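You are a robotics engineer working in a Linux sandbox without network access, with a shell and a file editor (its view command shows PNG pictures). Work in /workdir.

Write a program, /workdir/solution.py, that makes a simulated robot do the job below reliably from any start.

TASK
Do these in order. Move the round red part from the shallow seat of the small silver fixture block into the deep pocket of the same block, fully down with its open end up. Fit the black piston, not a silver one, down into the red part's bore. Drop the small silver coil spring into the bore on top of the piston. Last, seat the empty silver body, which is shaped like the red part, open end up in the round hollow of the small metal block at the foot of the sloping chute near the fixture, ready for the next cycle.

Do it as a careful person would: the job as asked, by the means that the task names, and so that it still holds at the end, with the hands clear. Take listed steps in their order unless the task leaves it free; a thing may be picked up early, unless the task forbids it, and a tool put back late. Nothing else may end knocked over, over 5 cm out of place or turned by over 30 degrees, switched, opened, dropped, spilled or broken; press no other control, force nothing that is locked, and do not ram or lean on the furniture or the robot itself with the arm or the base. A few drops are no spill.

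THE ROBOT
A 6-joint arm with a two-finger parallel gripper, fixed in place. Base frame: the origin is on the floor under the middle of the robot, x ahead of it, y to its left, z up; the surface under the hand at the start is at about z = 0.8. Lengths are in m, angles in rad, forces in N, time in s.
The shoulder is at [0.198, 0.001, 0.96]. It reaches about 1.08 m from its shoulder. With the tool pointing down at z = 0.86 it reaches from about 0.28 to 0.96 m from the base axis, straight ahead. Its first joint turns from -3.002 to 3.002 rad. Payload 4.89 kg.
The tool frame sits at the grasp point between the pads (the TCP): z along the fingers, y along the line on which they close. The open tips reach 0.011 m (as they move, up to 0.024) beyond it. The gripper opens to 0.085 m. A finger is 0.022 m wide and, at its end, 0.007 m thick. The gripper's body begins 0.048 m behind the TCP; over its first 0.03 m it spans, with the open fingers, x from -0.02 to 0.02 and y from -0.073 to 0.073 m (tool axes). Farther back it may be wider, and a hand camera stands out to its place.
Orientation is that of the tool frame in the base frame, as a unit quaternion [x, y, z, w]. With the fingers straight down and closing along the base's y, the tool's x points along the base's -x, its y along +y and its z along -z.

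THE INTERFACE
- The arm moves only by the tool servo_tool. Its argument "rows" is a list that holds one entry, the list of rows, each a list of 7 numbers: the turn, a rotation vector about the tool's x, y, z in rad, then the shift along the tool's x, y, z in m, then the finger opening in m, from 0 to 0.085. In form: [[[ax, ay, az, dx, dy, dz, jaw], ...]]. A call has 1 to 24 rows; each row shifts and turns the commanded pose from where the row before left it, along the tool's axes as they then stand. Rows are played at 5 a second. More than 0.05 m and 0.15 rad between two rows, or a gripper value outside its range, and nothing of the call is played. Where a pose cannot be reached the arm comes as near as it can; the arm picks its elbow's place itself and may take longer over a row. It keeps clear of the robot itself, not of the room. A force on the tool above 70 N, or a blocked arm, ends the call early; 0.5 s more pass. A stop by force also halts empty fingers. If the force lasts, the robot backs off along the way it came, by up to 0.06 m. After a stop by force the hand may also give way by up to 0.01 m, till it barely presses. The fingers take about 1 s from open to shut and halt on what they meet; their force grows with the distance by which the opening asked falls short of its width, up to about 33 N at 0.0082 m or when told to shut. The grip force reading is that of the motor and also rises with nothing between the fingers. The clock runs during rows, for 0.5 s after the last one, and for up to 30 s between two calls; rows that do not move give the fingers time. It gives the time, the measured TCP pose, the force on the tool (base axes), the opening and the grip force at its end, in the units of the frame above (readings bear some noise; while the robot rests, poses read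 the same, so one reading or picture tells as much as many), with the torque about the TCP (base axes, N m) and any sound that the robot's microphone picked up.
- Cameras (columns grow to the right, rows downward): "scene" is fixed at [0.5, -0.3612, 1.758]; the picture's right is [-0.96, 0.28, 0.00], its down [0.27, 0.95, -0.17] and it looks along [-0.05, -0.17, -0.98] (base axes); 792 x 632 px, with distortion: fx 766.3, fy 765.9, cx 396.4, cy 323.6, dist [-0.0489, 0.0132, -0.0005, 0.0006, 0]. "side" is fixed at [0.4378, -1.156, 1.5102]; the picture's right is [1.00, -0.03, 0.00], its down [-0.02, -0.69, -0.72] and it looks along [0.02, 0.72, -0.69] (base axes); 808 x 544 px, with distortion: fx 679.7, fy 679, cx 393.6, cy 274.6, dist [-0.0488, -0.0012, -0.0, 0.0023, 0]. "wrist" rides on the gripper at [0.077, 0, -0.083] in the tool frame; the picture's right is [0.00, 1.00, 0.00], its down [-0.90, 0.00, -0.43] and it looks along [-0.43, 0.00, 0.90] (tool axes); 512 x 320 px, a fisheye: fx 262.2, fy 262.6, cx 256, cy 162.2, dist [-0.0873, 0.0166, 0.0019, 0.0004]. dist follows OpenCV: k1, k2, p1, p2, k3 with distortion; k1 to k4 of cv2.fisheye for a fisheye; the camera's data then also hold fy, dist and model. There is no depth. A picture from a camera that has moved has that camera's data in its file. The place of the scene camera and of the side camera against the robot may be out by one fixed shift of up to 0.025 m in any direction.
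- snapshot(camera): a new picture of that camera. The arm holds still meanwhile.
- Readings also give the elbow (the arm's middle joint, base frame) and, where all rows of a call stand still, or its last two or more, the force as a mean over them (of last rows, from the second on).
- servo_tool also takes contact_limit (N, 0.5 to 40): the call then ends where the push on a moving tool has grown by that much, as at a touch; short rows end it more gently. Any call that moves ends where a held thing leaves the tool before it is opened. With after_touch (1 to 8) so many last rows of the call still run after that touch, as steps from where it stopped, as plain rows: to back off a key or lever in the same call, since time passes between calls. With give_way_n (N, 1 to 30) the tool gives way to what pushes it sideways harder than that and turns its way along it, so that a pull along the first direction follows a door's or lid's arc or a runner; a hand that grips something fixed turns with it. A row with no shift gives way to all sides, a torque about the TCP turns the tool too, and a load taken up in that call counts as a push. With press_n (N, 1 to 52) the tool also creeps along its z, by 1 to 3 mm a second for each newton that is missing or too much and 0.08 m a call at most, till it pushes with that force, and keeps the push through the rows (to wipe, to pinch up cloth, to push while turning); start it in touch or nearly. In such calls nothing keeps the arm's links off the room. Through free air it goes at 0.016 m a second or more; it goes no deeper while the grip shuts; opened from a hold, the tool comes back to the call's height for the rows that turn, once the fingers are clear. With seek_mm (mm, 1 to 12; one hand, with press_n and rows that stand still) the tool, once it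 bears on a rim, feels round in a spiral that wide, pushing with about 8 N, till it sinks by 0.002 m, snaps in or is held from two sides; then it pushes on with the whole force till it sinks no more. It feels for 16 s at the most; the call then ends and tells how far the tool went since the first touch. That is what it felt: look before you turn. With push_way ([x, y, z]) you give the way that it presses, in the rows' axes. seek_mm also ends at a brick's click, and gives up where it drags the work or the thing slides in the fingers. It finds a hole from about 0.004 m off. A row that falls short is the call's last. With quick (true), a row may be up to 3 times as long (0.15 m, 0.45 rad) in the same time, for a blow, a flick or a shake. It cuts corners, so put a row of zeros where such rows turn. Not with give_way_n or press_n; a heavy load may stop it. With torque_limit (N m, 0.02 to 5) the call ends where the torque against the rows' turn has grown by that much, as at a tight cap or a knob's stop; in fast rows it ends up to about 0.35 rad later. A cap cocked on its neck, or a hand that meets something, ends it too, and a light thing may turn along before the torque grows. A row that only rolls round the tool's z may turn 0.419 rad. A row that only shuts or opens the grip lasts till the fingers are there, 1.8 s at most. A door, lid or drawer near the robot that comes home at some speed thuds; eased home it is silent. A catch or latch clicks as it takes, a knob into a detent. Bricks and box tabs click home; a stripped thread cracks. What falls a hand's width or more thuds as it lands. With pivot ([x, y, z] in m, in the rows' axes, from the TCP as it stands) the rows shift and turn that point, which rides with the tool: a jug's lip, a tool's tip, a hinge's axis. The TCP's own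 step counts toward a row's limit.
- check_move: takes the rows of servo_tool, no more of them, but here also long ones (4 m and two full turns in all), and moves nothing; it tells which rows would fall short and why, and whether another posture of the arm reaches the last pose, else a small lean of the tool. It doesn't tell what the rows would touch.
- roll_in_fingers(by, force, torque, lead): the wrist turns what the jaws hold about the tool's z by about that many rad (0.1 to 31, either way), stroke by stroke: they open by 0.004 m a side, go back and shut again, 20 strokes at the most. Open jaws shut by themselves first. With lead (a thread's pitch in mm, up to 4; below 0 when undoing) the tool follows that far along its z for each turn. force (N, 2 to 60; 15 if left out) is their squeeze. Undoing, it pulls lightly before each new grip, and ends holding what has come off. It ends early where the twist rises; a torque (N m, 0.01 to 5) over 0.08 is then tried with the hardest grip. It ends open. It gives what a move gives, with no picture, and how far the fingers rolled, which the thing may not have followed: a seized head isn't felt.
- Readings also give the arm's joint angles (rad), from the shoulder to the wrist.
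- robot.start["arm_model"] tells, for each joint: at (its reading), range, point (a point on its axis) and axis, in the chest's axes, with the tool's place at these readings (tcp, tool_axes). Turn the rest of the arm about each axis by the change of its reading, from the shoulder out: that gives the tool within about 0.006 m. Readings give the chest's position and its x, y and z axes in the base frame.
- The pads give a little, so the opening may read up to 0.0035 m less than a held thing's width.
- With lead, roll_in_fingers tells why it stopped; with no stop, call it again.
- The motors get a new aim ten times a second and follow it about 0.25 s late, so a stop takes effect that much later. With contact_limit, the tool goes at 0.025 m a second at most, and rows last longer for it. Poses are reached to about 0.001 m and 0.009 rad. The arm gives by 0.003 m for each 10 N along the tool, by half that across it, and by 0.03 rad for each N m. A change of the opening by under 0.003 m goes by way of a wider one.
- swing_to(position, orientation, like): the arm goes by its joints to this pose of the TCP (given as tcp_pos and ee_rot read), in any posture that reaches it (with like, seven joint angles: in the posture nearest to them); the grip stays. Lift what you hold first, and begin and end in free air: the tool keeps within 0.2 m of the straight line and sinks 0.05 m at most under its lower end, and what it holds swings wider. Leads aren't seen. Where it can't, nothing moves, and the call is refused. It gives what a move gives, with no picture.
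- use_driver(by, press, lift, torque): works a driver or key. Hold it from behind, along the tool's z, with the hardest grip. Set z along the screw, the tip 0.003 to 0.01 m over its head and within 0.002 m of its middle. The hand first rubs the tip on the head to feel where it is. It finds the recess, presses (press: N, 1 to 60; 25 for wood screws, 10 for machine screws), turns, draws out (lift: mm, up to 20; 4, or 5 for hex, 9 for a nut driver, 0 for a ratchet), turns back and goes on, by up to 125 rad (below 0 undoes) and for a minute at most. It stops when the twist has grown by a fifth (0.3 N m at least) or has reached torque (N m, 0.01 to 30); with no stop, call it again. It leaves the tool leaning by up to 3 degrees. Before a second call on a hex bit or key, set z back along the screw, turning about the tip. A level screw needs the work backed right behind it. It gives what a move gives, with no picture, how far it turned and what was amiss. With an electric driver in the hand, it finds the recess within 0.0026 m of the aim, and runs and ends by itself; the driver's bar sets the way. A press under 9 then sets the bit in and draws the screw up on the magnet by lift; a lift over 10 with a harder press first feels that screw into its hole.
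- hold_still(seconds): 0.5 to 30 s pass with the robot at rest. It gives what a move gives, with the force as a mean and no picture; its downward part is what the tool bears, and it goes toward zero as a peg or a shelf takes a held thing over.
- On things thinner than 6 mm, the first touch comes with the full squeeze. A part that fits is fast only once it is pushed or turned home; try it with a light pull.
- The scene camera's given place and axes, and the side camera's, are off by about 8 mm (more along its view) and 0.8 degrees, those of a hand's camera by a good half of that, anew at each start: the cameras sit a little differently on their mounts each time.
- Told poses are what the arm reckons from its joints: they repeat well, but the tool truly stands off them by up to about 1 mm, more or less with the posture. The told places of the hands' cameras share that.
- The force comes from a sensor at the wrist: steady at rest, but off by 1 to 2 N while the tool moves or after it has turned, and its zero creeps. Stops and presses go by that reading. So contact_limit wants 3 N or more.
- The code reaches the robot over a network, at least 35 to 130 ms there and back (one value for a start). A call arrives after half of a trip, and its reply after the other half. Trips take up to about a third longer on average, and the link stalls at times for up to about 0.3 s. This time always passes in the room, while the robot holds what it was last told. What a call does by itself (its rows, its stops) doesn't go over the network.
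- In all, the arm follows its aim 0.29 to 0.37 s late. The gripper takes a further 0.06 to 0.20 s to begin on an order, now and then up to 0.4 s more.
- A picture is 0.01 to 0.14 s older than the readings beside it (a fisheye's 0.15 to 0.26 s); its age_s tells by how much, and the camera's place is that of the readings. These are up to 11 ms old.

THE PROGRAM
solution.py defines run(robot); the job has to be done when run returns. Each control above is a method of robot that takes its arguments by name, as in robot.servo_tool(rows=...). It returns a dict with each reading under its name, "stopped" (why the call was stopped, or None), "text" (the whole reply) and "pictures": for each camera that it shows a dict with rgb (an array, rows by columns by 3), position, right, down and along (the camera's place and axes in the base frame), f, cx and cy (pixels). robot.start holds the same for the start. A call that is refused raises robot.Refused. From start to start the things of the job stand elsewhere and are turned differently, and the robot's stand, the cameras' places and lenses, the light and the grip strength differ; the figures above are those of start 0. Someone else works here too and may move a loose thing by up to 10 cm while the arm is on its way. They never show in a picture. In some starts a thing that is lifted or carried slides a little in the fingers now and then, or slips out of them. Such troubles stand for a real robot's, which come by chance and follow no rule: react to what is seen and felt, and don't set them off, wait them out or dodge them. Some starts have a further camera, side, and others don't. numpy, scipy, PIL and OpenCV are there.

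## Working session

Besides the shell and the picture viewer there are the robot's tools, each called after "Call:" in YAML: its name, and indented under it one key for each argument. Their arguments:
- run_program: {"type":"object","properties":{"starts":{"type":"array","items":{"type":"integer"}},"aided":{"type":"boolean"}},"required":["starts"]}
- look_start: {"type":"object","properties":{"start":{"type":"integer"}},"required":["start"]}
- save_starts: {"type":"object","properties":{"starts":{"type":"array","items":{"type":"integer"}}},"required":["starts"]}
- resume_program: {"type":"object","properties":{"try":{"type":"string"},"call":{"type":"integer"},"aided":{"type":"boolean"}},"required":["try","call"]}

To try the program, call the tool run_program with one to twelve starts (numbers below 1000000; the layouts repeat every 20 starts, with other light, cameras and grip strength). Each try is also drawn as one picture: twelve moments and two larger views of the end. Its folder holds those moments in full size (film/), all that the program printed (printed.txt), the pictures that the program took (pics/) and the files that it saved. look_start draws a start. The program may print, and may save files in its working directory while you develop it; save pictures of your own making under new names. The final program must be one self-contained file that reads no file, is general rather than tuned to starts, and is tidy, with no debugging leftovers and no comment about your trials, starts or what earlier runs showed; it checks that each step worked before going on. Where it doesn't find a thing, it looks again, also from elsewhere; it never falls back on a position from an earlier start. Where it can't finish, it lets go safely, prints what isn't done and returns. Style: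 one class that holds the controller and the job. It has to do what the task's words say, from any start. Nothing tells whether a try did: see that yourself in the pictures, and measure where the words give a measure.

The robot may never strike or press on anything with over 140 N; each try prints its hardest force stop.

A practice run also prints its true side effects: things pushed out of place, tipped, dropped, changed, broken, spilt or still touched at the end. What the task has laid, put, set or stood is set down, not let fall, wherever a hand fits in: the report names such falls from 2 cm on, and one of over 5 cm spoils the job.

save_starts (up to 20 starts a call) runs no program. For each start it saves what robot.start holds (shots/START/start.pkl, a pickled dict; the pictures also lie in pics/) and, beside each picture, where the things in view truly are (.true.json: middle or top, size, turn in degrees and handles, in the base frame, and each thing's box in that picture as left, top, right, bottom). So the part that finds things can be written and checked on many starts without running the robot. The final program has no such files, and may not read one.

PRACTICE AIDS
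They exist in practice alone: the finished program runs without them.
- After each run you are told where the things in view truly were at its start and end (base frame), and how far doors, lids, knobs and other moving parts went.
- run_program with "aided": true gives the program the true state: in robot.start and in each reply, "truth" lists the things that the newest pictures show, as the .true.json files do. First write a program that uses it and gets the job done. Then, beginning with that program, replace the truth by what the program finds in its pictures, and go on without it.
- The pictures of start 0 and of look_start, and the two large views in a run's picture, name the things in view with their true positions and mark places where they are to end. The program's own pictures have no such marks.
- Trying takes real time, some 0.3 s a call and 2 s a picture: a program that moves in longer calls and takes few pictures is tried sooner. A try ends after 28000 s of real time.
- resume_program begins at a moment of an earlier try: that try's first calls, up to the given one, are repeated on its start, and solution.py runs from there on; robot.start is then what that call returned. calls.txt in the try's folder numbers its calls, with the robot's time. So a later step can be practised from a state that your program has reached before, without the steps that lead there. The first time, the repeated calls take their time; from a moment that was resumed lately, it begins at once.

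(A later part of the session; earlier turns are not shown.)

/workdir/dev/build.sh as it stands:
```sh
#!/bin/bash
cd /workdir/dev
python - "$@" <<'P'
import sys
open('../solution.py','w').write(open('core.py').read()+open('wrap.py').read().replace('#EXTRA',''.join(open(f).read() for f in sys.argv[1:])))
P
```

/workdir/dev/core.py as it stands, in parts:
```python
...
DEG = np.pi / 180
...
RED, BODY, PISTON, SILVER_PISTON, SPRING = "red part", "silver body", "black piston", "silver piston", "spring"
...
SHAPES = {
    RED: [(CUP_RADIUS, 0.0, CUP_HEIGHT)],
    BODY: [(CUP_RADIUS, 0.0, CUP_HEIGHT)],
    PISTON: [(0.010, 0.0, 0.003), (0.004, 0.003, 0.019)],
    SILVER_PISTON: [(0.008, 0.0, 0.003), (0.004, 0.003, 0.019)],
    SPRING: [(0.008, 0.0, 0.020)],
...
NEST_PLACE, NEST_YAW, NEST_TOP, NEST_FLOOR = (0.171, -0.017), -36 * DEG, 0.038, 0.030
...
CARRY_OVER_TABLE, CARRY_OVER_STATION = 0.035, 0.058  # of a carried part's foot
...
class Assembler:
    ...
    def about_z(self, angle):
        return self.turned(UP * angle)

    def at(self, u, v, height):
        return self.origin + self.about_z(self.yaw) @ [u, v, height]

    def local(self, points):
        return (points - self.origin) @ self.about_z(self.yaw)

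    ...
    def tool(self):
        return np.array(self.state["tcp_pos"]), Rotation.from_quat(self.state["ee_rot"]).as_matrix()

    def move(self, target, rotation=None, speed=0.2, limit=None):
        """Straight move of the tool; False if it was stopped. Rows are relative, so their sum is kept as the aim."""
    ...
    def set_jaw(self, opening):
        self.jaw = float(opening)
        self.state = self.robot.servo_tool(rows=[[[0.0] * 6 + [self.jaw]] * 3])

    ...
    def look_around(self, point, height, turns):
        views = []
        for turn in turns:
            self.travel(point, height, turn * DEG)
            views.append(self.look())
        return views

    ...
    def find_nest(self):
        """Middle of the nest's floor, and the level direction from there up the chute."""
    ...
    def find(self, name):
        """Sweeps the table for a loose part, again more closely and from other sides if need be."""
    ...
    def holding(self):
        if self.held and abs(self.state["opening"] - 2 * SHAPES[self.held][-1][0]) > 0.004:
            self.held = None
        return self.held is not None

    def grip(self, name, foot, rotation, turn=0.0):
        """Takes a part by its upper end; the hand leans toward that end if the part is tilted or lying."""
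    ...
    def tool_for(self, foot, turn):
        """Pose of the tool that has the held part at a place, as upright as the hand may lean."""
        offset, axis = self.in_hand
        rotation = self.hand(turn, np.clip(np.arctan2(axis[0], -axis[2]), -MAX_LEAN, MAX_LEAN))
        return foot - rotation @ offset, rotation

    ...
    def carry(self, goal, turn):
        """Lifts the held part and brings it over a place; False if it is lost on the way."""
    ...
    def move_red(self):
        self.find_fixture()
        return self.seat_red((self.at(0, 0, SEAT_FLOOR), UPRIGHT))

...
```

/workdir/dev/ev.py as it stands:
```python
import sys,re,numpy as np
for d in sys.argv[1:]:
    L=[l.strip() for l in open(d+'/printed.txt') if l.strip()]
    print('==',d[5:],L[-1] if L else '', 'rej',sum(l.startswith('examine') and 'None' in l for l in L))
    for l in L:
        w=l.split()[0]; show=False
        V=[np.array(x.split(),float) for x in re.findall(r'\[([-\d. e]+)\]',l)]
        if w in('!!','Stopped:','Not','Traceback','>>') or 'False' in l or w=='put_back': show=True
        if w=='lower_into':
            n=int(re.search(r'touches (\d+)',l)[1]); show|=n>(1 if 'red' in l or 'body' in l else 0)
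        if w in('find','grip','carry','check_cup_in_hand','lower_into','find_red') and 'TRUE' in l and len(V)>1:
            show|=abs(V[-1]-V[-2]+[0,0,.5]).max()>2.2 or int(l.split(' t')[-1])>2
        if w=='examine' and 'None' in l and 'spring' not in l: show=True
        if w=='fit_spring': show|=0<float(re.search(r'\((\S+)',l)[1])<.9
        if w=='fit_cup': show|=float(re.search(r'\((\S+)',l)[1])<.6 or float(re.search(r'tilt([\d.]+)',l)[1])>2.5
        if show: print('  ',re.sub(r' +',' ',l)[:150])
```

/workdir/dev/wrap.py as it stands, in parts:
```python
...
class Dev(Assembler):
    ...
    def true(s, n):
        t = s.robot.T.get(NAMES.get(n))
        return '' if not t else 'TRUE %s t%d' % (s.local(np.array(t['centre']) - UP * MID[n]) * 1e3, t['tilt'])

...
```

Call:
run_program:
  starts: [114,115,116,117,118,119,120,121,122,123,124,125]
  aided: true

```text
start 114: the program ran to its end; ended at 296 s after 187 calls; force stops 0; side effects: none; picture: runs/013_start114/film.png
truly, at the start (base frame, m): red disc part middle [0.57, -0.718, 0.839], turned -135.0 degrees; deep fixture pocket top [0.604, -0.685, 0.814], turned -135.0 degrees; wide plastic piston middle [0.186, -0.631, 0.809], turned 32.0 degrees; bore of the red disc part top [0.57, -0.718, 0.829], turned -135.0 degrees; coil spring middle [0.244, -0.715, 0.806], turned 131.0 degrees; wide-bore cylinder body middle [0.13, -0.732, 0.812], turned -13.0 degrees; pick-up nest top [0.703, -0.609, 0.83], turned 9.0 degrees; upper coils middle [0.244, -0.715, 0.814], slid to 0.0 (shut 0.0, open 0.008); narrow aluminium piston middle [0.396, -0.484, 0.809], turned -135.0 degrees
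truly, at the end (base frame, m): red disc part middle [0.604, -0.685, 0.826], turned -135.0 degrees; deep fixture pocket top [0.604, -0.685, 0.814], turned -135.0 degrees; wide plastic piston middle [0.603, -0.685, 0.825], turned 24.0 degrees; bore of the red disc part top [0.604, -0.685, 0.816], turned -135.0 degrees; wide-bore cylinder body middle [0.704, -0.609, 0.842], turned 40.0 degrees; pick-up nest top [0.703, -0.609, 0.83], turned 9.0 degrees; narrow aluminium piston middle [0.396, -0.484, 0.809], turned -135.0 degrees; upper coils middle [0.602, -0.685, 0.833], slid to 0.0 (shut 0.0, open 0.008); clamp knob middle [0.842, -0.566, 0.818], turned to 0.0 degrees (shut 0.0, open 180.0)
truly, parts that move: upper coils slides from 0 (shut) to 8 (open) mm: 0 at the start, 0 to 0.1 on the way, 0 at the end; spring feeder slide slides from 0 (shut) to 66 (open) mm: 0 at the start, 0 to 0 on the way, 0 at the end; clamp knob turns from 0 (shut) to 180 (open) degrees: 0 at the start, 0 to 0 on the way, 0 at the end; slotted stop bar slides from 0 (shut) to 40 (open) mm: 0 at the start, 0 to 0 on the way, 0 at the end; cap pusher slides from 0 (shut) to 83 (open) mm: 0 at the start, 0 to 0 on the way, 0 at the end; height probe slides from 0 (shut) to 64 (open) mm: 0 at the start, 0 to 0 on the way, 0 at the end

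start 115: the program ran to its end; ended at 376 s after 249 calls; force stops 0; side effects: none; picture: runs/013_start115/film.png
truly, at the start (base frame, m): red disc part middle [0.499, -0.647, 0.839], turned -135.0 degrees; deep fixture pocket top [0.533, -0.614, 0.814], turned -135.0 degrees; wide plastic piston middle [0.37, -0.46, 0.809], turned -87.0 degrees; bore of the red disc part top [0.499, -0.647, 0.829], turned -135.0 degrees; coil spring middle [0.468, -0.368, 0.806], turned 75.0 degrees; wide-bore cylinder body middle [0.107, -0.531, 0.812], turned -23.0 degrees; pick-up nest top [0.632, -0.538, 0.83], turned 9.0 degrees; upper coils middle [0.468, -0.368, 0.814], slid to 0.0 (shut 0.0, open 0.008); narrow aluminium piston middle [0.465, -0.323, 0.809], turned -135.0 degrees
truly, at the end (base frame, m): red disc part middle [0.532, -0.614, 0.826], turned -135.0 degrees; deep fixture pocket top [0.533, -0.614, 0.814], turned -135.0 degrees; wide plastic piston middle [0.532, -0.614, 0.825], turned -79.0 degrees; bore of the red disc part top [0.532, -0.614, 0.816], turned -135.0 degrees; coil spring middle [0.533, -0.615, 0.825], turned 79.0 degrees; wide-bore cylinder body middle [0.633, -0.538, 0.842], turned 69.0 degrees; pick-up nest top [0.632, -0.538, 0.83], turned 9.0 degrees; narrow aluminium piston middle [0.465, -0.323, 0.809], turned -135.0 degrees; upper coils middle [0.533, -0.615, 0.833], slid to 0.0 (shut 0.0, open 0.008); clamp knob middle [0.771, -0.495, 0.818], turned to 0.0 degrees (shut 0.0, open 180.0)
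truly, parts that move: upper coils slides from 0 (shut) to 8 (open) mm: 0 at the start, 0 to 0.1 on the way, 0 at the end; spring feeder slide slides from 0 (shut) to 66 (open) mm: 0 at the start, 0 to 0 on the way, 0 at the end; clamp knob turns from 0 (shut) to 180 (open) degrees: 0 at the start, 0 to 0 on the way, 0 at the end; slotted stop bar slides from 0 (shut) to 40 (open) mm: 0 at the start, 0 to 0 on the way, 0 at the end; height probe slides from 0 (shut) to 64 (open) mm: 0 at the start, 0 to 0 on the way, 0 at the end

start 116: the program ran to its end; ended at 326 s after 209 calls; force stops 0; side effects: none; picture: runs/013_start116/film.png
truly, at the start (base frame, m): red disc part middle [0.534, -0.612, 0.839], turned -135.0 degrees; deep fixture pocket top [0.568, -0.579, 0.814], turned -135.0 degrees; wide plastic piston middle [0.414, -0.399, 0.809], turned -166.0 degrees; bore of the red disc part top [0.534, -0.612, 0.829], turned -135.0 degrees; coil spring middle [0.191, -0.447, 0.806], turned -2.0 degrees; wide-bore cylinder body middle [0.159, -0.383, 0.812], turned 13.0 degrees; pick-up nest top [0.667, -0.503, 0.83], turned 9.0 degrees; narrow aluminium piston middle [0.41, -0.328, 0.809], turned -135.0 degrees
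truly, at the end (base frame, m): red disc part middle [0.568, -0.578, 0.826], turned -133.0 degrees; deep fixture pocket top [0.568, -0.579, 0.814], turned -135.0 degrees; wide plastic piston middle [0.568, -0.578, 0.825], turned -156.0 degrees; bore of the red disc part top [0.568, -0.578, 0.816], turned -133.0 degrees; wide-bore cylinder body middle [0.67, -0.503, 0.842], turned 68.0 degrees; pick-up nest top [0.667, -0.503, 0.83], turned 9.0 degrees; narrow aluminium piston middle [0.41, -0.328, 0.809], turned -135.0 degrees; upper coils middle [0.569, -0.578, 0.833], slid to 0.0 (shut 0.0, open 0.008); clamp knob middle [0.806, -0.46, 0.818], turned to 0.0 degrees (shut 0.0, open 180.0)
truly, parts that move: upper coils slides from 0 (shut) to 8 (open) mm: 0 at the start, 0 to 0.1 on the way, 0 at the end; spring feeder slide slides from 0 (shut) to 66 (open) mm: 0 at the start, 0 to 0 on the way, 0 at the end; clamp knob turns from 0 (shut) to 180 (open) degrees: 0 at the start, 0 to 0 on the way, 0 at the end; slotted stop bar slides from 0 (shut) to 40 (open) mm: 0 at the start, 0 to 0 on the way, 0 at the end; height probe slides from 0 (shut) to 64 (open) mm: 0 at the start, 0 to 0 on the way, 0 at the end

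start 117: the program ran to its end; ended at 302 s after 194 calls; force stops 0; side effects: none; picture: runs/013_start117/film.png
truly, at the start (base frame, m): red disc part middle [0.534, -0.683, 0.839], turned -135.0 degrees; deep fixture pocket top [0.568, -0.649, 0.814], turned -135.0 degrees; wide plastic piston middle [0.383, -0.346, 0.809], turned -164.0 degrees; bore of the red disc part top [0.534, -0.683, 0.829], turned -135.0 degrees; coil spring middle [0.29, -0.559, 0.806], turned 97.0 degrees; wide-bore cylinder body middle [0.303, -0.636, 0.812], turned -130.0 degrees; pick-up nest top [0.667, -0.574, 0.83], turned 9.0 degrees; narrow aluminium piston middle [0.39, -0.419, 0.809], turned -135.0 degrees; upper coils middle [0.29, -0.559, 0.814], slid to 0.0 (shut 0.0, open 0.008)
truly, at the end (base frame, m): red disc part middle [0.568, -0.649, 0.826], turned -135.0 degrees; deep fixture pocket top [0.568, -0.649, 0.814], turned -135.0 degrees; wide plastic piston middle [0.568, -0.649, 0.825], turned -153.0 degrees; bore of the red disc part top [0.568, -0.649, 0.816], turned -135.0 degrees; coil spring middle [0.568, -0.65, 0.825], turned 102.0 degrees; wide-bore cylinder body middle [0.669, -0.573, 0.842], turned -74.0 degrees; pick-up nest top [0.667, -0.574, 0.83], turned 9.0 degrees; narrow aluminium piston middle [0.39, -0.419, 0.809], turned -135.0 degrees; upper coils middle [0.568, -0.65, 0.833], slid to 0.0 (shut 0.0, open 0.008); clamp knob middle [0.806, -0.53, 0.818], turned to 0.0 degrees (shut 0.0, open 180.0)
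truly, parts that move: upper coils slides from 0 (shut) to 8 (open) mm: 0 at the start, 0 to 0 on the way, 0 at the end; spring feeder slide slides from 0 (shut) to 66 (open) mm: 0 at the start, 0 to 0 on the way, 0 at the end; clamp knob turns from 0 (shut) to 180 (open) degrees: 0 at the start, 0 to 0 on the way, 0 at the end; slotted stop bar slides from 0 (shut) to 40 (open) mm: 0 at the start, 0 to 0 on the way, 0 at the end; height probe slides from 0 (shut) to 64 (open) mm: 0 at the start, 0 to 0 on the way, 0 at the end

start 118: the program ran to its end; ended at 365 s after 226 calls; force stops 0; side effects: none; picture: runs/013_start118/film.png
truly, at the start (base frame, m): red disc part middle [0.534, -0.753, 0.839], turned -135.0 degrees; deep fixture pocket top [0.568, -0.72, 0.814], turned -135.0 degrees; wide plastic piston middle [0.474, -0.426, 0.809], turned 154.0 degrees; bore of the red disc part top [0.534, -0.753, 0.829], turned -135.0 degrees; coil spring middle [0.327, -0.448, 0.806], turned -160.0 degrees; wide-bore cylinder body middle [0.141, -0.672, 0.812], turned 74.0 degrees; pick-up nest top [0.667, -0.644, 0.83], turned 9.0 degrees; upper coils middle [0.327, -0.448, 0.814], slid to 0.0 (shut 0.0, open 0.008)
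truly, at the end (base frame, m): red disc part middle [0.568, -0.72, 0.826], turned -135.0 degrees; deep fixture pocket top [0.568, -0.72, 0.814], turned -135.0 degrees; wide plastic piston middle [0.568, -0.72, 0.825], turned 172.0 degrees; bore of the red disc part top [0.568, -0.72, 0.816], turned -135.0 degrees; coil spring middle [0.568, -0.72, 0.825], turned -162.0 degrees; wide-bore cylinder body middle [0.668, -0.644, 0.842], turned 127.0 degrees; pick-up nest top [0.667, -0.644, 0.83], turned 9.0 degrees; narrow aluminium piston middle [0.534, -0.463, 0.809], turned -135.0 degrees; upper coils middle [0.568, -0.72, 0.833], slid to 0.0 (shut 0.0, open 0.008); clamp knob middle [0.806, -0.601, 0.818], turned to 0.0 degrees (shut 0.0, open 180.0)
truly, parts that move: upper coils slides from 0 (shut) to 8 (open) mm: 0 at the start, 0 to 0 on the way, 0 at the end; spring feeder slide slides from 0 (shut) to 66 (open) mm: 0 at the start, 0 to 0 on the way, 0 at the end; clamp knob turns from 0 (shut) to 180 (open) degrees: 0 at the start, 0 to 0 on the way, 0 at the end; slotted stop bar slides from 0 (shut) to 40 (open) mm: 0 at the start, 0 to 0 on the way, 0 at the end; height probe slides from 0 (shut) to 64 (open) mm: 0 at the start, 0 to 0 on the way, 0 at the end

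start 119: the program ran to its end; ended at 332 s after 208 calls; force stops 0; side effects: none; picture: runs/013_start119/film.png
truly, at the start (base frame, m): red disc part middle [0.57, -0.647, 0.839], turned -135.0 degrees; deep fixture pocket top [0.604, -0.614, 0.814], turned -135.0 degrees; wide plastic piston middle [0.257, -0.346, 0.809], turned 89.0 degrees; bore of the red disc part top [0.57, -0.647, 0.829], turned -135.0 degrees; coil spring middle [0.371, -0.539, 0.806], turned -111.0 degrees; wide-bore cylinder body middle [0.17, -0.594, 0.812], turned 162.0 degrees; pick-up nest top [0.703, -0.538, 0.83], turned 9.0 degrees; upper coils middle [0.371, -0.539, 0.814], slid to 0.0 (shut 0.0, open 0.008)
truly, at the end (base frame, m): red disc part middle [0.604, -0.615, 0.826], turned -135.0 degrees; deep fixture pocket top [0.604, -0.614, 0.814], turned -135.0 degrees; wide plastic piston middle [0.603, -0.614, 0.825], turned 108.0 degrees; bore of the red disc part top [0.604, -0.615, 0.816], turned -135.0 degrees; coil spring middle [0.602, -0.616, 0.825], turned -111.0 degrees; wide-bore cylinder body middle [0.703, -0.539, 0.842], turned -143.0 degrees; pick-up nest top [0.703, -0.538, 0.83], turned 9.0 degrees; narrow aluminium piston middle [0.441, -0.228, 0.809], turned -135.0 degrees; upper coils middle [0.602, -0.616, 0.833], slid to 0.0 (shut 0.0, open 0.008); clamp knob middle [0.842, -0.495, 0.818], turned to 0.0 degrees (shut 0.0, open 180.0)
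truly, parts that move: upper coils slides from 0 (shut) to 8 (open) mm: 0 at the start, 0 to 0 on the way, 0 at the end; spring feeder slide slides from 0 (shut) to 66 (open) mm: 0 at the start, 0 to 0 on the way, 0 at the end; clamp knob turns from 0 (shut) to 180 (open) degrees: 0 at the start, 0 to 0 on the way, 0 at the end; slotted stop bar slides from 0 (shut) to 40 (open) mm: 0 at the start, 0 to 0 on the way, 0 at the end; height probe slides from 0 (shut) to 64 (open) mm: 0 at the start, 0 to 0 on the way, 0 at the end; cap pusher slides from 0 (shut) to 83 (open) mm: 0 at the start, 0 to 0 on the way, 0 at the end

start 120: the program ran to its end; ended at 424 s after 264 calls; force stops 0; side effects: none; picture: runs/013_start120/film.png
truly, at the start (base frame, m): red disc part middle [0.57, -0.647, 0.839], turned -135.0 degrees; deep fixture pocket top [0.604, -0.614, 0.814], turned -135.0 degrees; wide plastic piston middle [0.567, -0.269, 0.809], turned 54.0 degrees; bore of the red disc part top [0.57, -0.647, 0.829], turned -135.0 degrees; coil spring middle [0.221, -0.678, 0.806], turned -124.0 degrees; wide-bore cylinder body middle [0.198, -0.738, 0.812], turned -34.0 degrees; pick-up nest top [0.703, -0.538, 0.83], turned 9.0 degrees; upper coils middle [0.221, -0.678, 0.814], slid to 0.0 (shut 0.0, open 0.008)
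truly, at the end (base frame, m): red disc part middle [0.603, -0.614, 0.826], turned -135.0 degrees; deep fixture pocket top [0.604, -0.614, 0.814], turned -135.0 degrees; wide plastic piston middle [0.603, -0.614, 0.825], turned 58.0 degrees; bore of the red disc part top [0.603, -0.614, 0.816], turned -135.0 degrees; coil spring middle [0.603, -0.613, 0.833], turned 106.0 degrees; wide-bore cylinder body middle [0.703, -0.539, 0.842], turned 17.0 degrees; pick-up nest top [0.703, -0.538, 0.83], turned 9.0 degrees; narrow aluminium piston middle [0.457, -0.351, 0.809], turned -135.0 degrees; upper coils middle [0.603, -0.613, 0.825], slid to 0.0 (shut 0.0, open 0.008); clamp knob middle [0.842, -0.495, 0.818], turned to 0.0 degrees (shut 0.0, open 180.0)
truly, parts that move: upper coils slides from 0 (shut) to 8 (open) mm: 0 at the start, 0 to 0.4 on the way, 0 at the end; spring feeder slide slides from 0 (shut) to 66 (open) mm: 0 at the start, 0 to 0 on the way, 0 at the end; clamp knob turns from 0 (shut) to 180 (open) degrees: 0 at the start, 0 to 0 on the way, 0 at the end; slotted stop bar slides from 0 (shut) to 40 (open) mm: 0 at the start, 0 to 0 on the way, 0 at the end; cap pusher slides from 0 (shut) to 83 (open) mm: 0 at the start, 0 to 0 on the way, 0 at the end; height probe slides from 0 (shut) to 64 (open) mm: 0 at the start, 0 to 0 on the way, 0 at the end

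start 121: the program ran to its end; ended at 348 s after 219 calls; force stops 0; side effects: none; picture: runs/013_start121/film.png
truly, at the start (base frame, m): red disc part middle [0.57, -0.718, 0.839], turned -135.0 degrees; deep fixture pocket top [0.604, -0.685, 0.814], turned -135.0 degrees; wide plastic piston middle [0.38, -0.5, 0.809], turned 25.0 degrees; bore of the red disc part top [0.57, -0.718, 0.829], turned -135.0 degrees; coil spring middle [0.341, -0.619, 0.806], turned -32.0 degrees; wide-bore cylinder body middle [0.213, -0.503, 0.812], turned -35.0 degrees; pick-up nest top [0.703, -0.609, 0.83], turned 9.0 degrees; narrow aluminium piston middle [0.47, -0.329, 0.809], turned -135.0 degrees; upper coils middle [0.341, -0.619, 0.814], slid to 0.0 (shut 0.0, open 0.008)
truly, at the end (base frame, m): red disc part middle [0.604, -0.684, 0.826], turned -127.0 degrees; deep fixture pocket top [0.604, -0.685, 0.814], turned -135.0 degrees; wide plastic piston middle [0.603, -0.684, 0.825], turned 28.0 degrees; bore of the red disc part top [0.604, -0.684, 0.816], turned -127.0 degrees; coil spring middle [0.603, -0.685, 0.833], turned 110.0 degrees; wide-bore cylinder body middle [0.704, -0.609, 0.842], turned 24.0 degrees; pick-up nest top [0.703, -0.609, 0.83], turned 9.0 degrees; narrow aluminium piston middle [0.47, -0.329, 0.809], turned -135.0 degrees; upper coils middle [0.603, -0.685, 0.825], slid to 0.0 (shut 0.0, open 0.008); clamp knob middle [0.842, -0.566, 0.818], turned to 0.0 degrees (shut 0.0, open 180.0)
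truly, parts that move: upper coils slides from 0 (shut) to 8 (open) mm: 0 at the start, 0 to 0.1 on the way, 0 at the end; spring feeder slide slides from 0 (shut) to 66 (open) mm: 0 at the start, 0 to 0 on the way, 0 at the end; clamp knob turns from 0 (shut) to 180 (open) degrees: 0 at the start, 0 to 0 on the way, 0 at the end; slotted stop bar slides from 0 (shut) to 40 (open) mm: 0 at the start, 0 to 0 on the way, 0 at the end; height probe slides from 0 (shut) to 64 (open) mm: 0 at the start, 0 to 0 on the way, 0 at the end

start 122: the program ran to its end; ended at 358 s after 226 calls; force stops 0; side effects: none; picture: runs/013_start122/film.png
truly, at the start (base frame, m): red disc part middle [0.534, -0.683, 0.839], turned -135.0 degrees; deep fixture pocket top [0.568, -0.649, 0.814], turned -135.0 degrees; wide plastic piston middle [0.521, -0.367, 0.809], turned 71.0 degrees; bore of the red disc part top [0.534, -0.683, 0.829], turned -135.0 degrees; coil spring middle [0.351, -0.3, 0.806], turned 158.0 degrees; wide-bore cylinder body middle [0.113, -0.618, 0.812], turned -60.0 degrees; pick-up nest top [0.667, -0.574, 0.83], turned 9.0 degrees
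truly, at the end (base frame, m): red disc part middle [0.568, -0.649, 0.826], turned -135.0 degrees; deep fixture pocket top [0.568, -0.649, 0.814], turned -135.0 degrees; wide plastic piston middle [0.569, -0.649, 0.825], turned 58.0 degrees; bore of the red disc part top [0.568, -0.649, 0.816], turned -135.0 degrees; coil spring middle [0.569, -0.649, 0.825], turned 158.0 degrees; wide-bore cylinder body middle [0.669, -0.574, 0.842], turned 35.0 degrees; pick-up nest top [0.667, -0.574, 0.83], turned 9.0 degrees; narrow aluminium piston middle [0.413, -0.396, 0.809], turned -135.0 degrees; upper coils middle [0.569, -0.649, 0.833], slid to 0.0 (shut 0.0, open 0.008); clamp knob middle [0.806, -0.53, 0.818], turned to 0.0 degrees (shut 0.0, open 180.0)
truly, parts that move: upper coils slides from 0 (shut) to 8 (open) mm: 0 at the start, 0 to 0 on the way, 0 at the end; spring feeder slide slides from 0 (shut) to 66 (open) mm: 0 at the start, 0 to 0 on the way, 0 at the end; clamp knob turns from 0 (shut) to 180 (open) degrees: 0 at the start, 0 to 0 on the way, 0 at the end; slotted stop bar slides from 0 (shut) to 40 (open) mm: 0 at the start, 0 to 0 on the way, 0 at the end; height probe slides from 0 (shut) to 64 (open) mm: 0 at the start, 0 to 0 on the way, 0 at the end

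start 123: the program ran to its end; ended at 331 s after 213 calls; force stops 0; side effects: none; picture: runs/013_start123/film.png
truly, at the start (base frame, m): red disc part middle [0.499, -0.718, 0.839], turned -135.0 degrees; deep fixture pocket top [0.533, -0.685, 0.814], turned -135.0 degrees; wide plastic piston middle [0.082, -0.662, 0.809], turned -28.0 degrees; bore of the red disc part top [0.499, -0.718, 0.829], turned -135.0 degrees; coil spring middle [0.269, -0.467, 0.806], turned 135.0 degrees; wide-bore cylinder body middle [0.086, -0.762, 0.812], turned -148.0 degrees; pick-up nest top [0.632, -0.609, 0.83], turned 9.0 degrees; narrow aluminium piston middle [0.327, -0.481, 0.809], turned -135.0 degrees; upper coils middle [0.269, -0.467, 0.814], slid to 0.0 (shut 0.0, open 0.008)
truly, at the end (base frame, m): red disc part middle [0.532, -0.684, 0.826], turned -125.0 degrees; deep fixture pocket top [0.533, -0.685, 0.814], turned -135.0 degrees; wide plastic piston middle [0.532, -0.685, 0.825], turned -29.0 degrees; bore of the red disc part top [0.532, -0.684, 0.816], turned -125.0 degrees; coil spring middle [0.535, -0.683, 0.825], turned 111.0 degrees; wide-bore cylinder body middle [0.633, -0.61, 0.842], turned -17.0 degrees; pick-up nest top [0.632, -0.609, 0.83], turned 9.0 degrees; narrow aluminium piston middle [0.327, -0.481, 0.809], turned -135.0 degrees; upper coils middle [0.535, -0.683, 0.833], slid to 0.0 (shut 0.0, open 0.008); clamp knob middle [0.771, -0.566, 0.818], turned to 0.0 degrees (shut 0.0, open 180.0)
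truly, parts that move: upper coils slides from 0 (shut) to 8 (open) mm: 0 at the start, 0 to 0 on the way, 0 at the end; spring feeder slide slides from 0 (shut) to 66 (open) mm: 0 at the start, 0 to 0 on the way, 0 at the end; clamp knob turns from 0 (shut) to 180 (open) degrees: 0 at the start, 0 to 0 on the way, 0 at the end; slotted stop bar slides from 0 (shut) to 40 (open) mm: 0 at the start, 0 to 0 on the way, 0 at the end; cap pusher slides from 0 (shut) to 83 (open) mm: 0 at the start, 0 to 0 on the way, 0 at the end; height probe slides from 0 (shut) to 64 (open) mm: 0 at the start, 0 to 0 on the way, 0 at the end

start 124: the program ran to its end; ended at 340 s after 220 calls; force stops 0; side effects: none; picture: runs/013_start124/film.png
truly, at the start (base frame, m): red disc part middle [0.534, -0.753, 0.839], turned -135.0 degrees; deep fixture pocket top [0.568, -0.72, 0.814], turned -135.0 degrees; wide plastic piston middle [0.081, -0.665, 0.809], turned 58.0 degrees; bore of the red disc part top [0.534, -0.753, 0.829], turned -135.0 degrees; coil spring middle [0.241, -0.543, 0.806], turned 48.0 degrees; wide-bore cylinder body middle [0.165, -0.735, 0.812], turned -21.0 degrees; pick-up nest top [0.667, -0.644, 0.83], turned 9.0 degrees; upper coils middle [0.241, -0.543, 0.814], slid to 0.0 (shut 0.0, open 0.008); narrow aluminium piston middle [0.34, -0.54, 0.809], turned -135.0 degrees
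truly, at the end (base frame, m): red disc part middle [0.569, -0.72, 0.826], turned -134.0 degrees; deep fixture pocket top [0.568, -0.72, 0.814], turned -135.0 degrees; wide plastic piston middle [0.568, -0.72, 0.825], turned 58.0 degrees; bore of the red disc part top [0.569, -0.72, 0.816], turned -134.0 degrees; coil spring middle [0.569, -0.721, 0.825], turned 50.0 degrees; wide-bore cylinder body middle [0.669, -0.645, 0.842], turned 75.0 degrees; pick-up nest top [0.667, -0.644, 0.83], turned 9.0 degrees; narrow aluminium piston middle [0.34, -0.54, 0.809], turned -135.0 degrees; upper coils middle [0.569, -0.721, 0.833], slid to 0.0 (shut 0.0, open 0.008); clamp knob middle [0.806, -0.601, 0.818], turned to 0.0 degrees (shut 0.0, open 180.0)
truly, parts that move: upper coils slides from 0 (shut) to 8 (open) mm: 0 at the start, 0 to 0 on the way, 0 at the end; spring feeder slide slides from 0 (shut) to 66 (open) mm: 0 at the start, 0 to 0 on the way, 0 at the end; clamp knob turns from 0 (shut) to 180 (open) degrees: 0 at the start, 0 to 0 on the way, 0 at the end; slotted stop bar slides from 0 (shut) to 40 (open) mm: 0 at the start, 0 to 0 on the way, 0 at the end; height probe slides from 0 (shut) to 64 (open) mm: 0 at the start, 0 to 0 on the way, 0 at the end

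start 125: the program ran to its end; ended at 297 s after 196 calls; force stops 0; side effects: none; picture: runs/013_start125/film.png
truly, at the start (base frame, m): red disc part middle [0.499, -0.718, 0.839], turned -135.0 degrees; deep fixture pocket top [0.533, -0.685, 0.814], turned -135.0 degrees; wide plastic piston middle [0.411, -0.33, 0.809], turned 32.0 degrees; bore of the red disc part top [0.499, -0.718, 0.829], turned -135.0 degrees; coil spring middle [0.463, -0.46, 0.806], turned -74.0 degrees; wide-bore cylinder body middle [0.255, -0.63, 0.812], turned 108.0 degrees; pick-up nest top [0.632, -0.609, 0.83], turned 9.0 degrees; narrow aluminium piston middle [0.492, -0.317, 0.809], turned -135.0 degrees; upper coils middle [0.463, -0.46, 0.814], slid to 0.0 (shut 0.0, open 0.008)
truly, at the end (base frame, m): red disc part middle [0.533, -0.684, 0.826], turned -135.0 degrees; deep fixture pocket top [0.533, -0.685, 0.814], turned -135.0 degrees; wide plastic piston middle [0.533, -0.684, 0.825], turned 22.0 degrees; bore of the red disc part top [0.533, -0.684, 0.816], turned -135.0 degrees; wide-bore cylinder body middle [0.632, -0.609, 0.842], turned 162.0 degrees; pick-up nest top [0.632, -0.609, 0.83], turned 9.0 degrees; narrow aluminium piston middle [0.492, -0.317, 0.809], turned -135.0 degrees; upper coils middle [0.534, -0.685, 0.833], slid to 0.0 (shut 0.0, open 0.008); clamp knob middle [0.771, -0.566, 0.818], turned to 0.0 degrees (shut 0.0, open 180.0)
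truly, parts that move: upper coils slides from 0 (shut) to 8 (open) mm: 0 at the start, 0 to 0 on the way, 0 at the end; spring feeder slide slides from 0 (shut) to 66 (open) mm: 0 at the start, 0 to 0 on the way, 0 at the end; clamp knob turns from 0 (shut) to 180 (open) degrees: 0 at the start, 0 to 0 on the way, 0 at the end; slotted stop bar slides from 0 (shut) to 40 (open) mm: 0 at the start, 0 to 0 on the way, 0 at the end; cap pusher slides from 0 (shut) to 83 (open) mm: 0 at the start, 0 to 0 on the way, 0 at the end; height probe slides from 0 (shut) to 64 (open) mm: 0 at the start, 0 to 0 on the way, 0 at the end
```

```bash
cd /workdir && python dev/ev.py runs/013*
```

```text
== 013_start114 END t 296.1 cpu 15 calls 188 views 45 rej 0
   !! call 78 stopped in row 5: it sank and bears again, or is held from two sides; the commanded pose i [47.3 0.2 59.3]
   lower_into black piston #79 v17 -> True touches 1 foot [47.3 -0.1 28.9] TRUE [46.2 0.8 30. ] t0
   fit_cup silver body #167 v42 -> (0.711 [172.7 -18. 57.6] tilt3.3) TRUE [170. -16.2 59. ] t1
== 013_start115 END t 376.0 cpu 22 calls 250 views 62 rej 1
   !! call 113 stopped in row 9: the held thing left the tool; the commanded pose is now the measured one [48.1 78.9 92.8]
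   carry spring #114 v26 -> False foot [47.3 80. 57.9] open 0.0052 TRUE [ 45.9 176.6 -0.2] t0
   in_bore spring #128 v32 -> False TRUE [ 45.9 176.6 -0.2] t0
   fit_spring #149 v40 -> (0.886 [ 45.9 176.8 0. ] tilt0.0)
   !! call 209 stopped in row 11: the held thing left the tool; the commanded pose is now the measured on [ 5.8 287.9 70.2]
   carry silver body #210 v54 -> False foot [ 4.4 288.9 34.8] open 0.0292 TRUE [-72.9 333.7 -0.7] t0
== 013_start116 END t 326.2 cpu 19 calls 210 views 56 rej 3
   examine black piston #57 v16 -> None TRUE [161.9 217.4 -0.3] t0
   !! call 84 stopped in row 5: it sank and bears again, or is held from two sides; the commanded pose i [47.8 1.2 59.7]
   lower_into black piston #85 v20 -> True touches 1 foot [48.1 0.7 28.6] TRUE [48. 0.7 28.7] t0
== 013_start117 END t 301.6 cpu 18 calls 195 views 50 rej 1
   fit_cup #155 v42 -> (0.303 [-134.2 208.4 14.7] tilt38.2)
   examine silver body #155 v42 -> None TRUE [-85.1 231. -0.6] t0
== 013_start118 END t 364.8 cpu 19 calls 227 views 57 rej 2
   !! call 68 stopped in row 2: the held thing left the tool; the commanded pose is now the measured one [ 47.8 229.6 85.9]
   carry black piston #69 v16 -> False foot [ 47.8 229.7 50.5] open 0.0000 TRUE [ 48. 229.8 0.1] t0
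   carry silver body #206 v53 -> True foot [171. -16.5 57.4] open 0.0395 TRUE [171.7 -17.4 53.1] t1
   lower_into silver body #212 v54 -> True touches 1 foot [172.5 -17.8 31. ] TRUE [173.1 -18.8 31.1] t3
== 013_start119 END t 331.7 cpu 21 calls 209 views 53 rej 1
   fit_cup #156 v41 -> (0.029 [-232.3 311. -15.3] tilt25.2)
   examine silver body #156 v41 -> None TRUE [-217. 278. -0.3] t0
   carry silver body #172 v45 -> False foot [-216.6 277.3 34.9] open 0.0291 TRUE [-198.6 276.8 -0.3] t0
   !! call 173 stopped in row 1: the held thing left the tool; the commanded pose is now the measured one [-216.8 277.3 70.6]
   fit_cup silver body #191 v50 -> (0.606 [173. -17.5 54.8] tilt2.7) TRUE [172.1 -15.2 56.7] t0
   check_cup_in_hand silver body #191 v50 -> None foot [173.3 -17.1 54.8] open 0.0395 TRUE [172.1 -15.2 56.7] t0
   lower_into silver body #193 v50 -> True touches 1 foot [173.6 -17.5 28.1] TRUE [172.1 -16.6 30.7] t2
== 013_start120 END t 424.0 cpu 23 calls 265 views 70 rej 3
   examine black piston #67 v20 -> None TRUE [336.8 325.1 -0.5] t0
   !! call 138 stopped in row 15: the held thing left the tool; the commanded pose is now the measured on [ 47.9 230.3 69.8]
   carry spring #139 v38 -> False foot [ 47.6 230.2 34.2] open 0.0056 TRUE [ 8.8 268. 2. ] t90
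   find spring #159 v46 -> ([ -1.3 276.7 8. ] tilt90.0 0.524) TRUE [ 8.8 268. 2. ] t90
   grip spring #166 v46 -> True foot [ -1.7 276.2 8. ] open 0.0160 TRUE [ 8.1 267.3 2. ] t90
   carry spring #168 v46 -> True foot [ -1.5 277. 35.1] open 0.0160 TRUE [ 1.7 273.6 42. ] t162
   put_back spring #171 v46 -> None TRUE [ -4.6 280. 8. ] t180
   find spring #181 v50 -> ([ -4.8 278.6 0. ] tilt0.0 0.000) TRUE [ -4.6 280. 8. ] t180
   grip spring #187 v50 -> True foot [ -4.6 278.6 0. ] open 0.0160 TRUE [ -4.6 280. 8. ] t180
   carry spring #191 v50 -> True foot [47.6 0.8 58.7] open 0.0160 TRUE [47.5 2.2 67. ] t180
   lower_into spring #196 v50 -> True touches 0 foot [47.6 -0. 29. ] TRUE [48.2 1.5 37. ] t180
   fit_cup silver body #247 v67 -> (0.564 [172.3 -19. 53.6] tilt3.3) TRUE [171.2 -16.7 54.5] t1
== 013_start121 END t 347.5 cpu 19 calls 220 views 52 rej 0
   carry spring #110 v26 -> False foot [ 47.4 230.5 34.8] open 0.0053 TRUE [ 42.3 188.4 8. ] t180
   !! call 111 stopped in row 1: the held thing left the tool; the commanded pose is now the measured one [ 47.3 230.2 70. ]
   find spring #120 v30 -> ([ 42.4 187.7 0. ] tilt0.0 0.000) TRUE [ 42.3 188.4 8. ] t180
   grip spring #127 v30 -> True foot [ 41.7 187.7 0. ] open 0.0160 TRUE [ 41.6 187.7 8. ] t180
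   carry spring #131 v30 -> True foot [47.9 0.3 57.6] open 0.0160 TRUE [47.9 -0.3 66. ] t180
   lower_into spring #136 v30 -> True touches 0 foot [47.4 0.1 29.1] TRUE [47.9 -0.3 37. ] t180
   !! call 181 stopped in row 9: the held thing left the tool; the commanded pose is now the measured one [ 29.2 321.3 70.5]
   carry silver body #182 v44 -> False foot [ 27.1 322.4 34.5] open 0.0293 TRUE [-19.2 352.3 -0.5] t0
== 013_start122 END t 357.6 cpu 21 calls 227 views 56 rej 2
   !! call 184 stopped in row 15: the held thing left the tool; the commanded pose is now the measured on [ 31.3 267.5 70.5]
   carry silver body #185 v48 -> False foot [ 28.2 268.4 34.8] open 0.0287 TRUE [-25.5 302.6 -0.9] t0
== 013_start123 END t 331.2 cpu 20 calls 214 views 55 rej 1
   !! call 175 stopped in row 22: the held thing left the tool; the commanded pose is now the measured on [171.1 230.1 70.6]
   carry silver body #176 v47 -> False foot [171.4 229.7 35.2] open 0.0291 TRUE [115.7 222.3 -0.9] t0
== 013_start124 END t 339.7 cpu 21 calls 221 views 57 rej 2
   examine black piston #61 v17 -> None TRUE [-188.6 371.3 -0.9] t0
   !! call 85 stopped in row 5: it sank and bears again, or is held from two sides; the commanded pose i [48.5 0.2 59.3]
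   lower_into black piston #86 v21 -> True touches 1 foot [48.6 -0.3 28.7] TRUE [48.6 -0.3 28.1] t0
   !! call 180 stopped in row 19: the held thing left the tool; the commanded pose is now the measured on [167.8 230.5 71.4]
   carry silver body #181 v49 -> False foot [167.7 230.2 35.7] open 0.0291 TRUE [ 82.7 254.5 -0.9] t0
== 013_start125 END t 296.9 cpu 17 calls 197 views 50 rej 1
   examine black piston #61 v17 -> None TRUE [173.6 296.2 -0.7] t0
   fit_cup silver body #176 v47 -> (0.716 [172.4 -17.9 56.6] tilt3.0) TRUE [169.5 -15.6 58.3] t1
   check_cup_in_hand silver body #176 v47 -> None foot [172.6 -17.6 56.6] open 0.0395 TRUE [169.5 -15.6 58.3] t1
   lower_into silver body #181 v47 -> True touches 1 foot [173. -17.9 28.6] TRUE [170.2 -16.3 30.3] t2
```

```bash
cd /workdir && cp dev/core.py dev/core_v3.py && cat > dev/x4.py <<'P'
def experiment(self):
    self.move_red()
    floor, _ = self.find_nest()
    rng = np.random.default_rng(int(abs(self.mount[0]) * 1e7))
    for name in (PISTON, SPRING, BODY):
        goal, turn = (floor, NEST_YAW + 90 * DEG) if name == BODY else (self.red, 0.0)
        u = self.local(goal)[0]
        lane = self.at(u, 0.07, 0)
        self.tags.append('before:' + name); self.look_around(lane, 0.11, (-70, 70, 0)); self.tags.pop()
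        for _ in range(3):
            foot, rot, t = self.find(name)
            if self.grip(name, foot, rot, t) and self.carry(self.at(u, .159, 0), turn): break
        if self.holding():
            k = rng.integers(0, 6); v0 = rng.uniform(.15, .174)
            self.move(*self.tool_for(self.at(u, v0 + .024, CARRY_OVER_STATION), turn))
            step = (self.about_z(self.yaw) @ [0, -.024, 0]) @ self.aim_rot
            w = 2 * SHAPES[name][-1][0]
            self.set_jaw(w - .002)
            self.state = self.robot.servo_tool(rows=[[[0, 0, 0, *step, w - .002 if i <= k else w + .004] for i in range(7)]])
            self.aim_pos, self.aim_rot = self.tool(); self.held = None; self.set_jaw(w + .02)
        self.tags.append('after:' + name); self.look_around(lane, 0.11, (-70, 70, 0)); self.tags.pop()
        print('>> drop', name, k, round(v0, 3), self.true(name))
Dev.run = experiment
P
dev/build.sh x4.py
```

```text
(no output)
```

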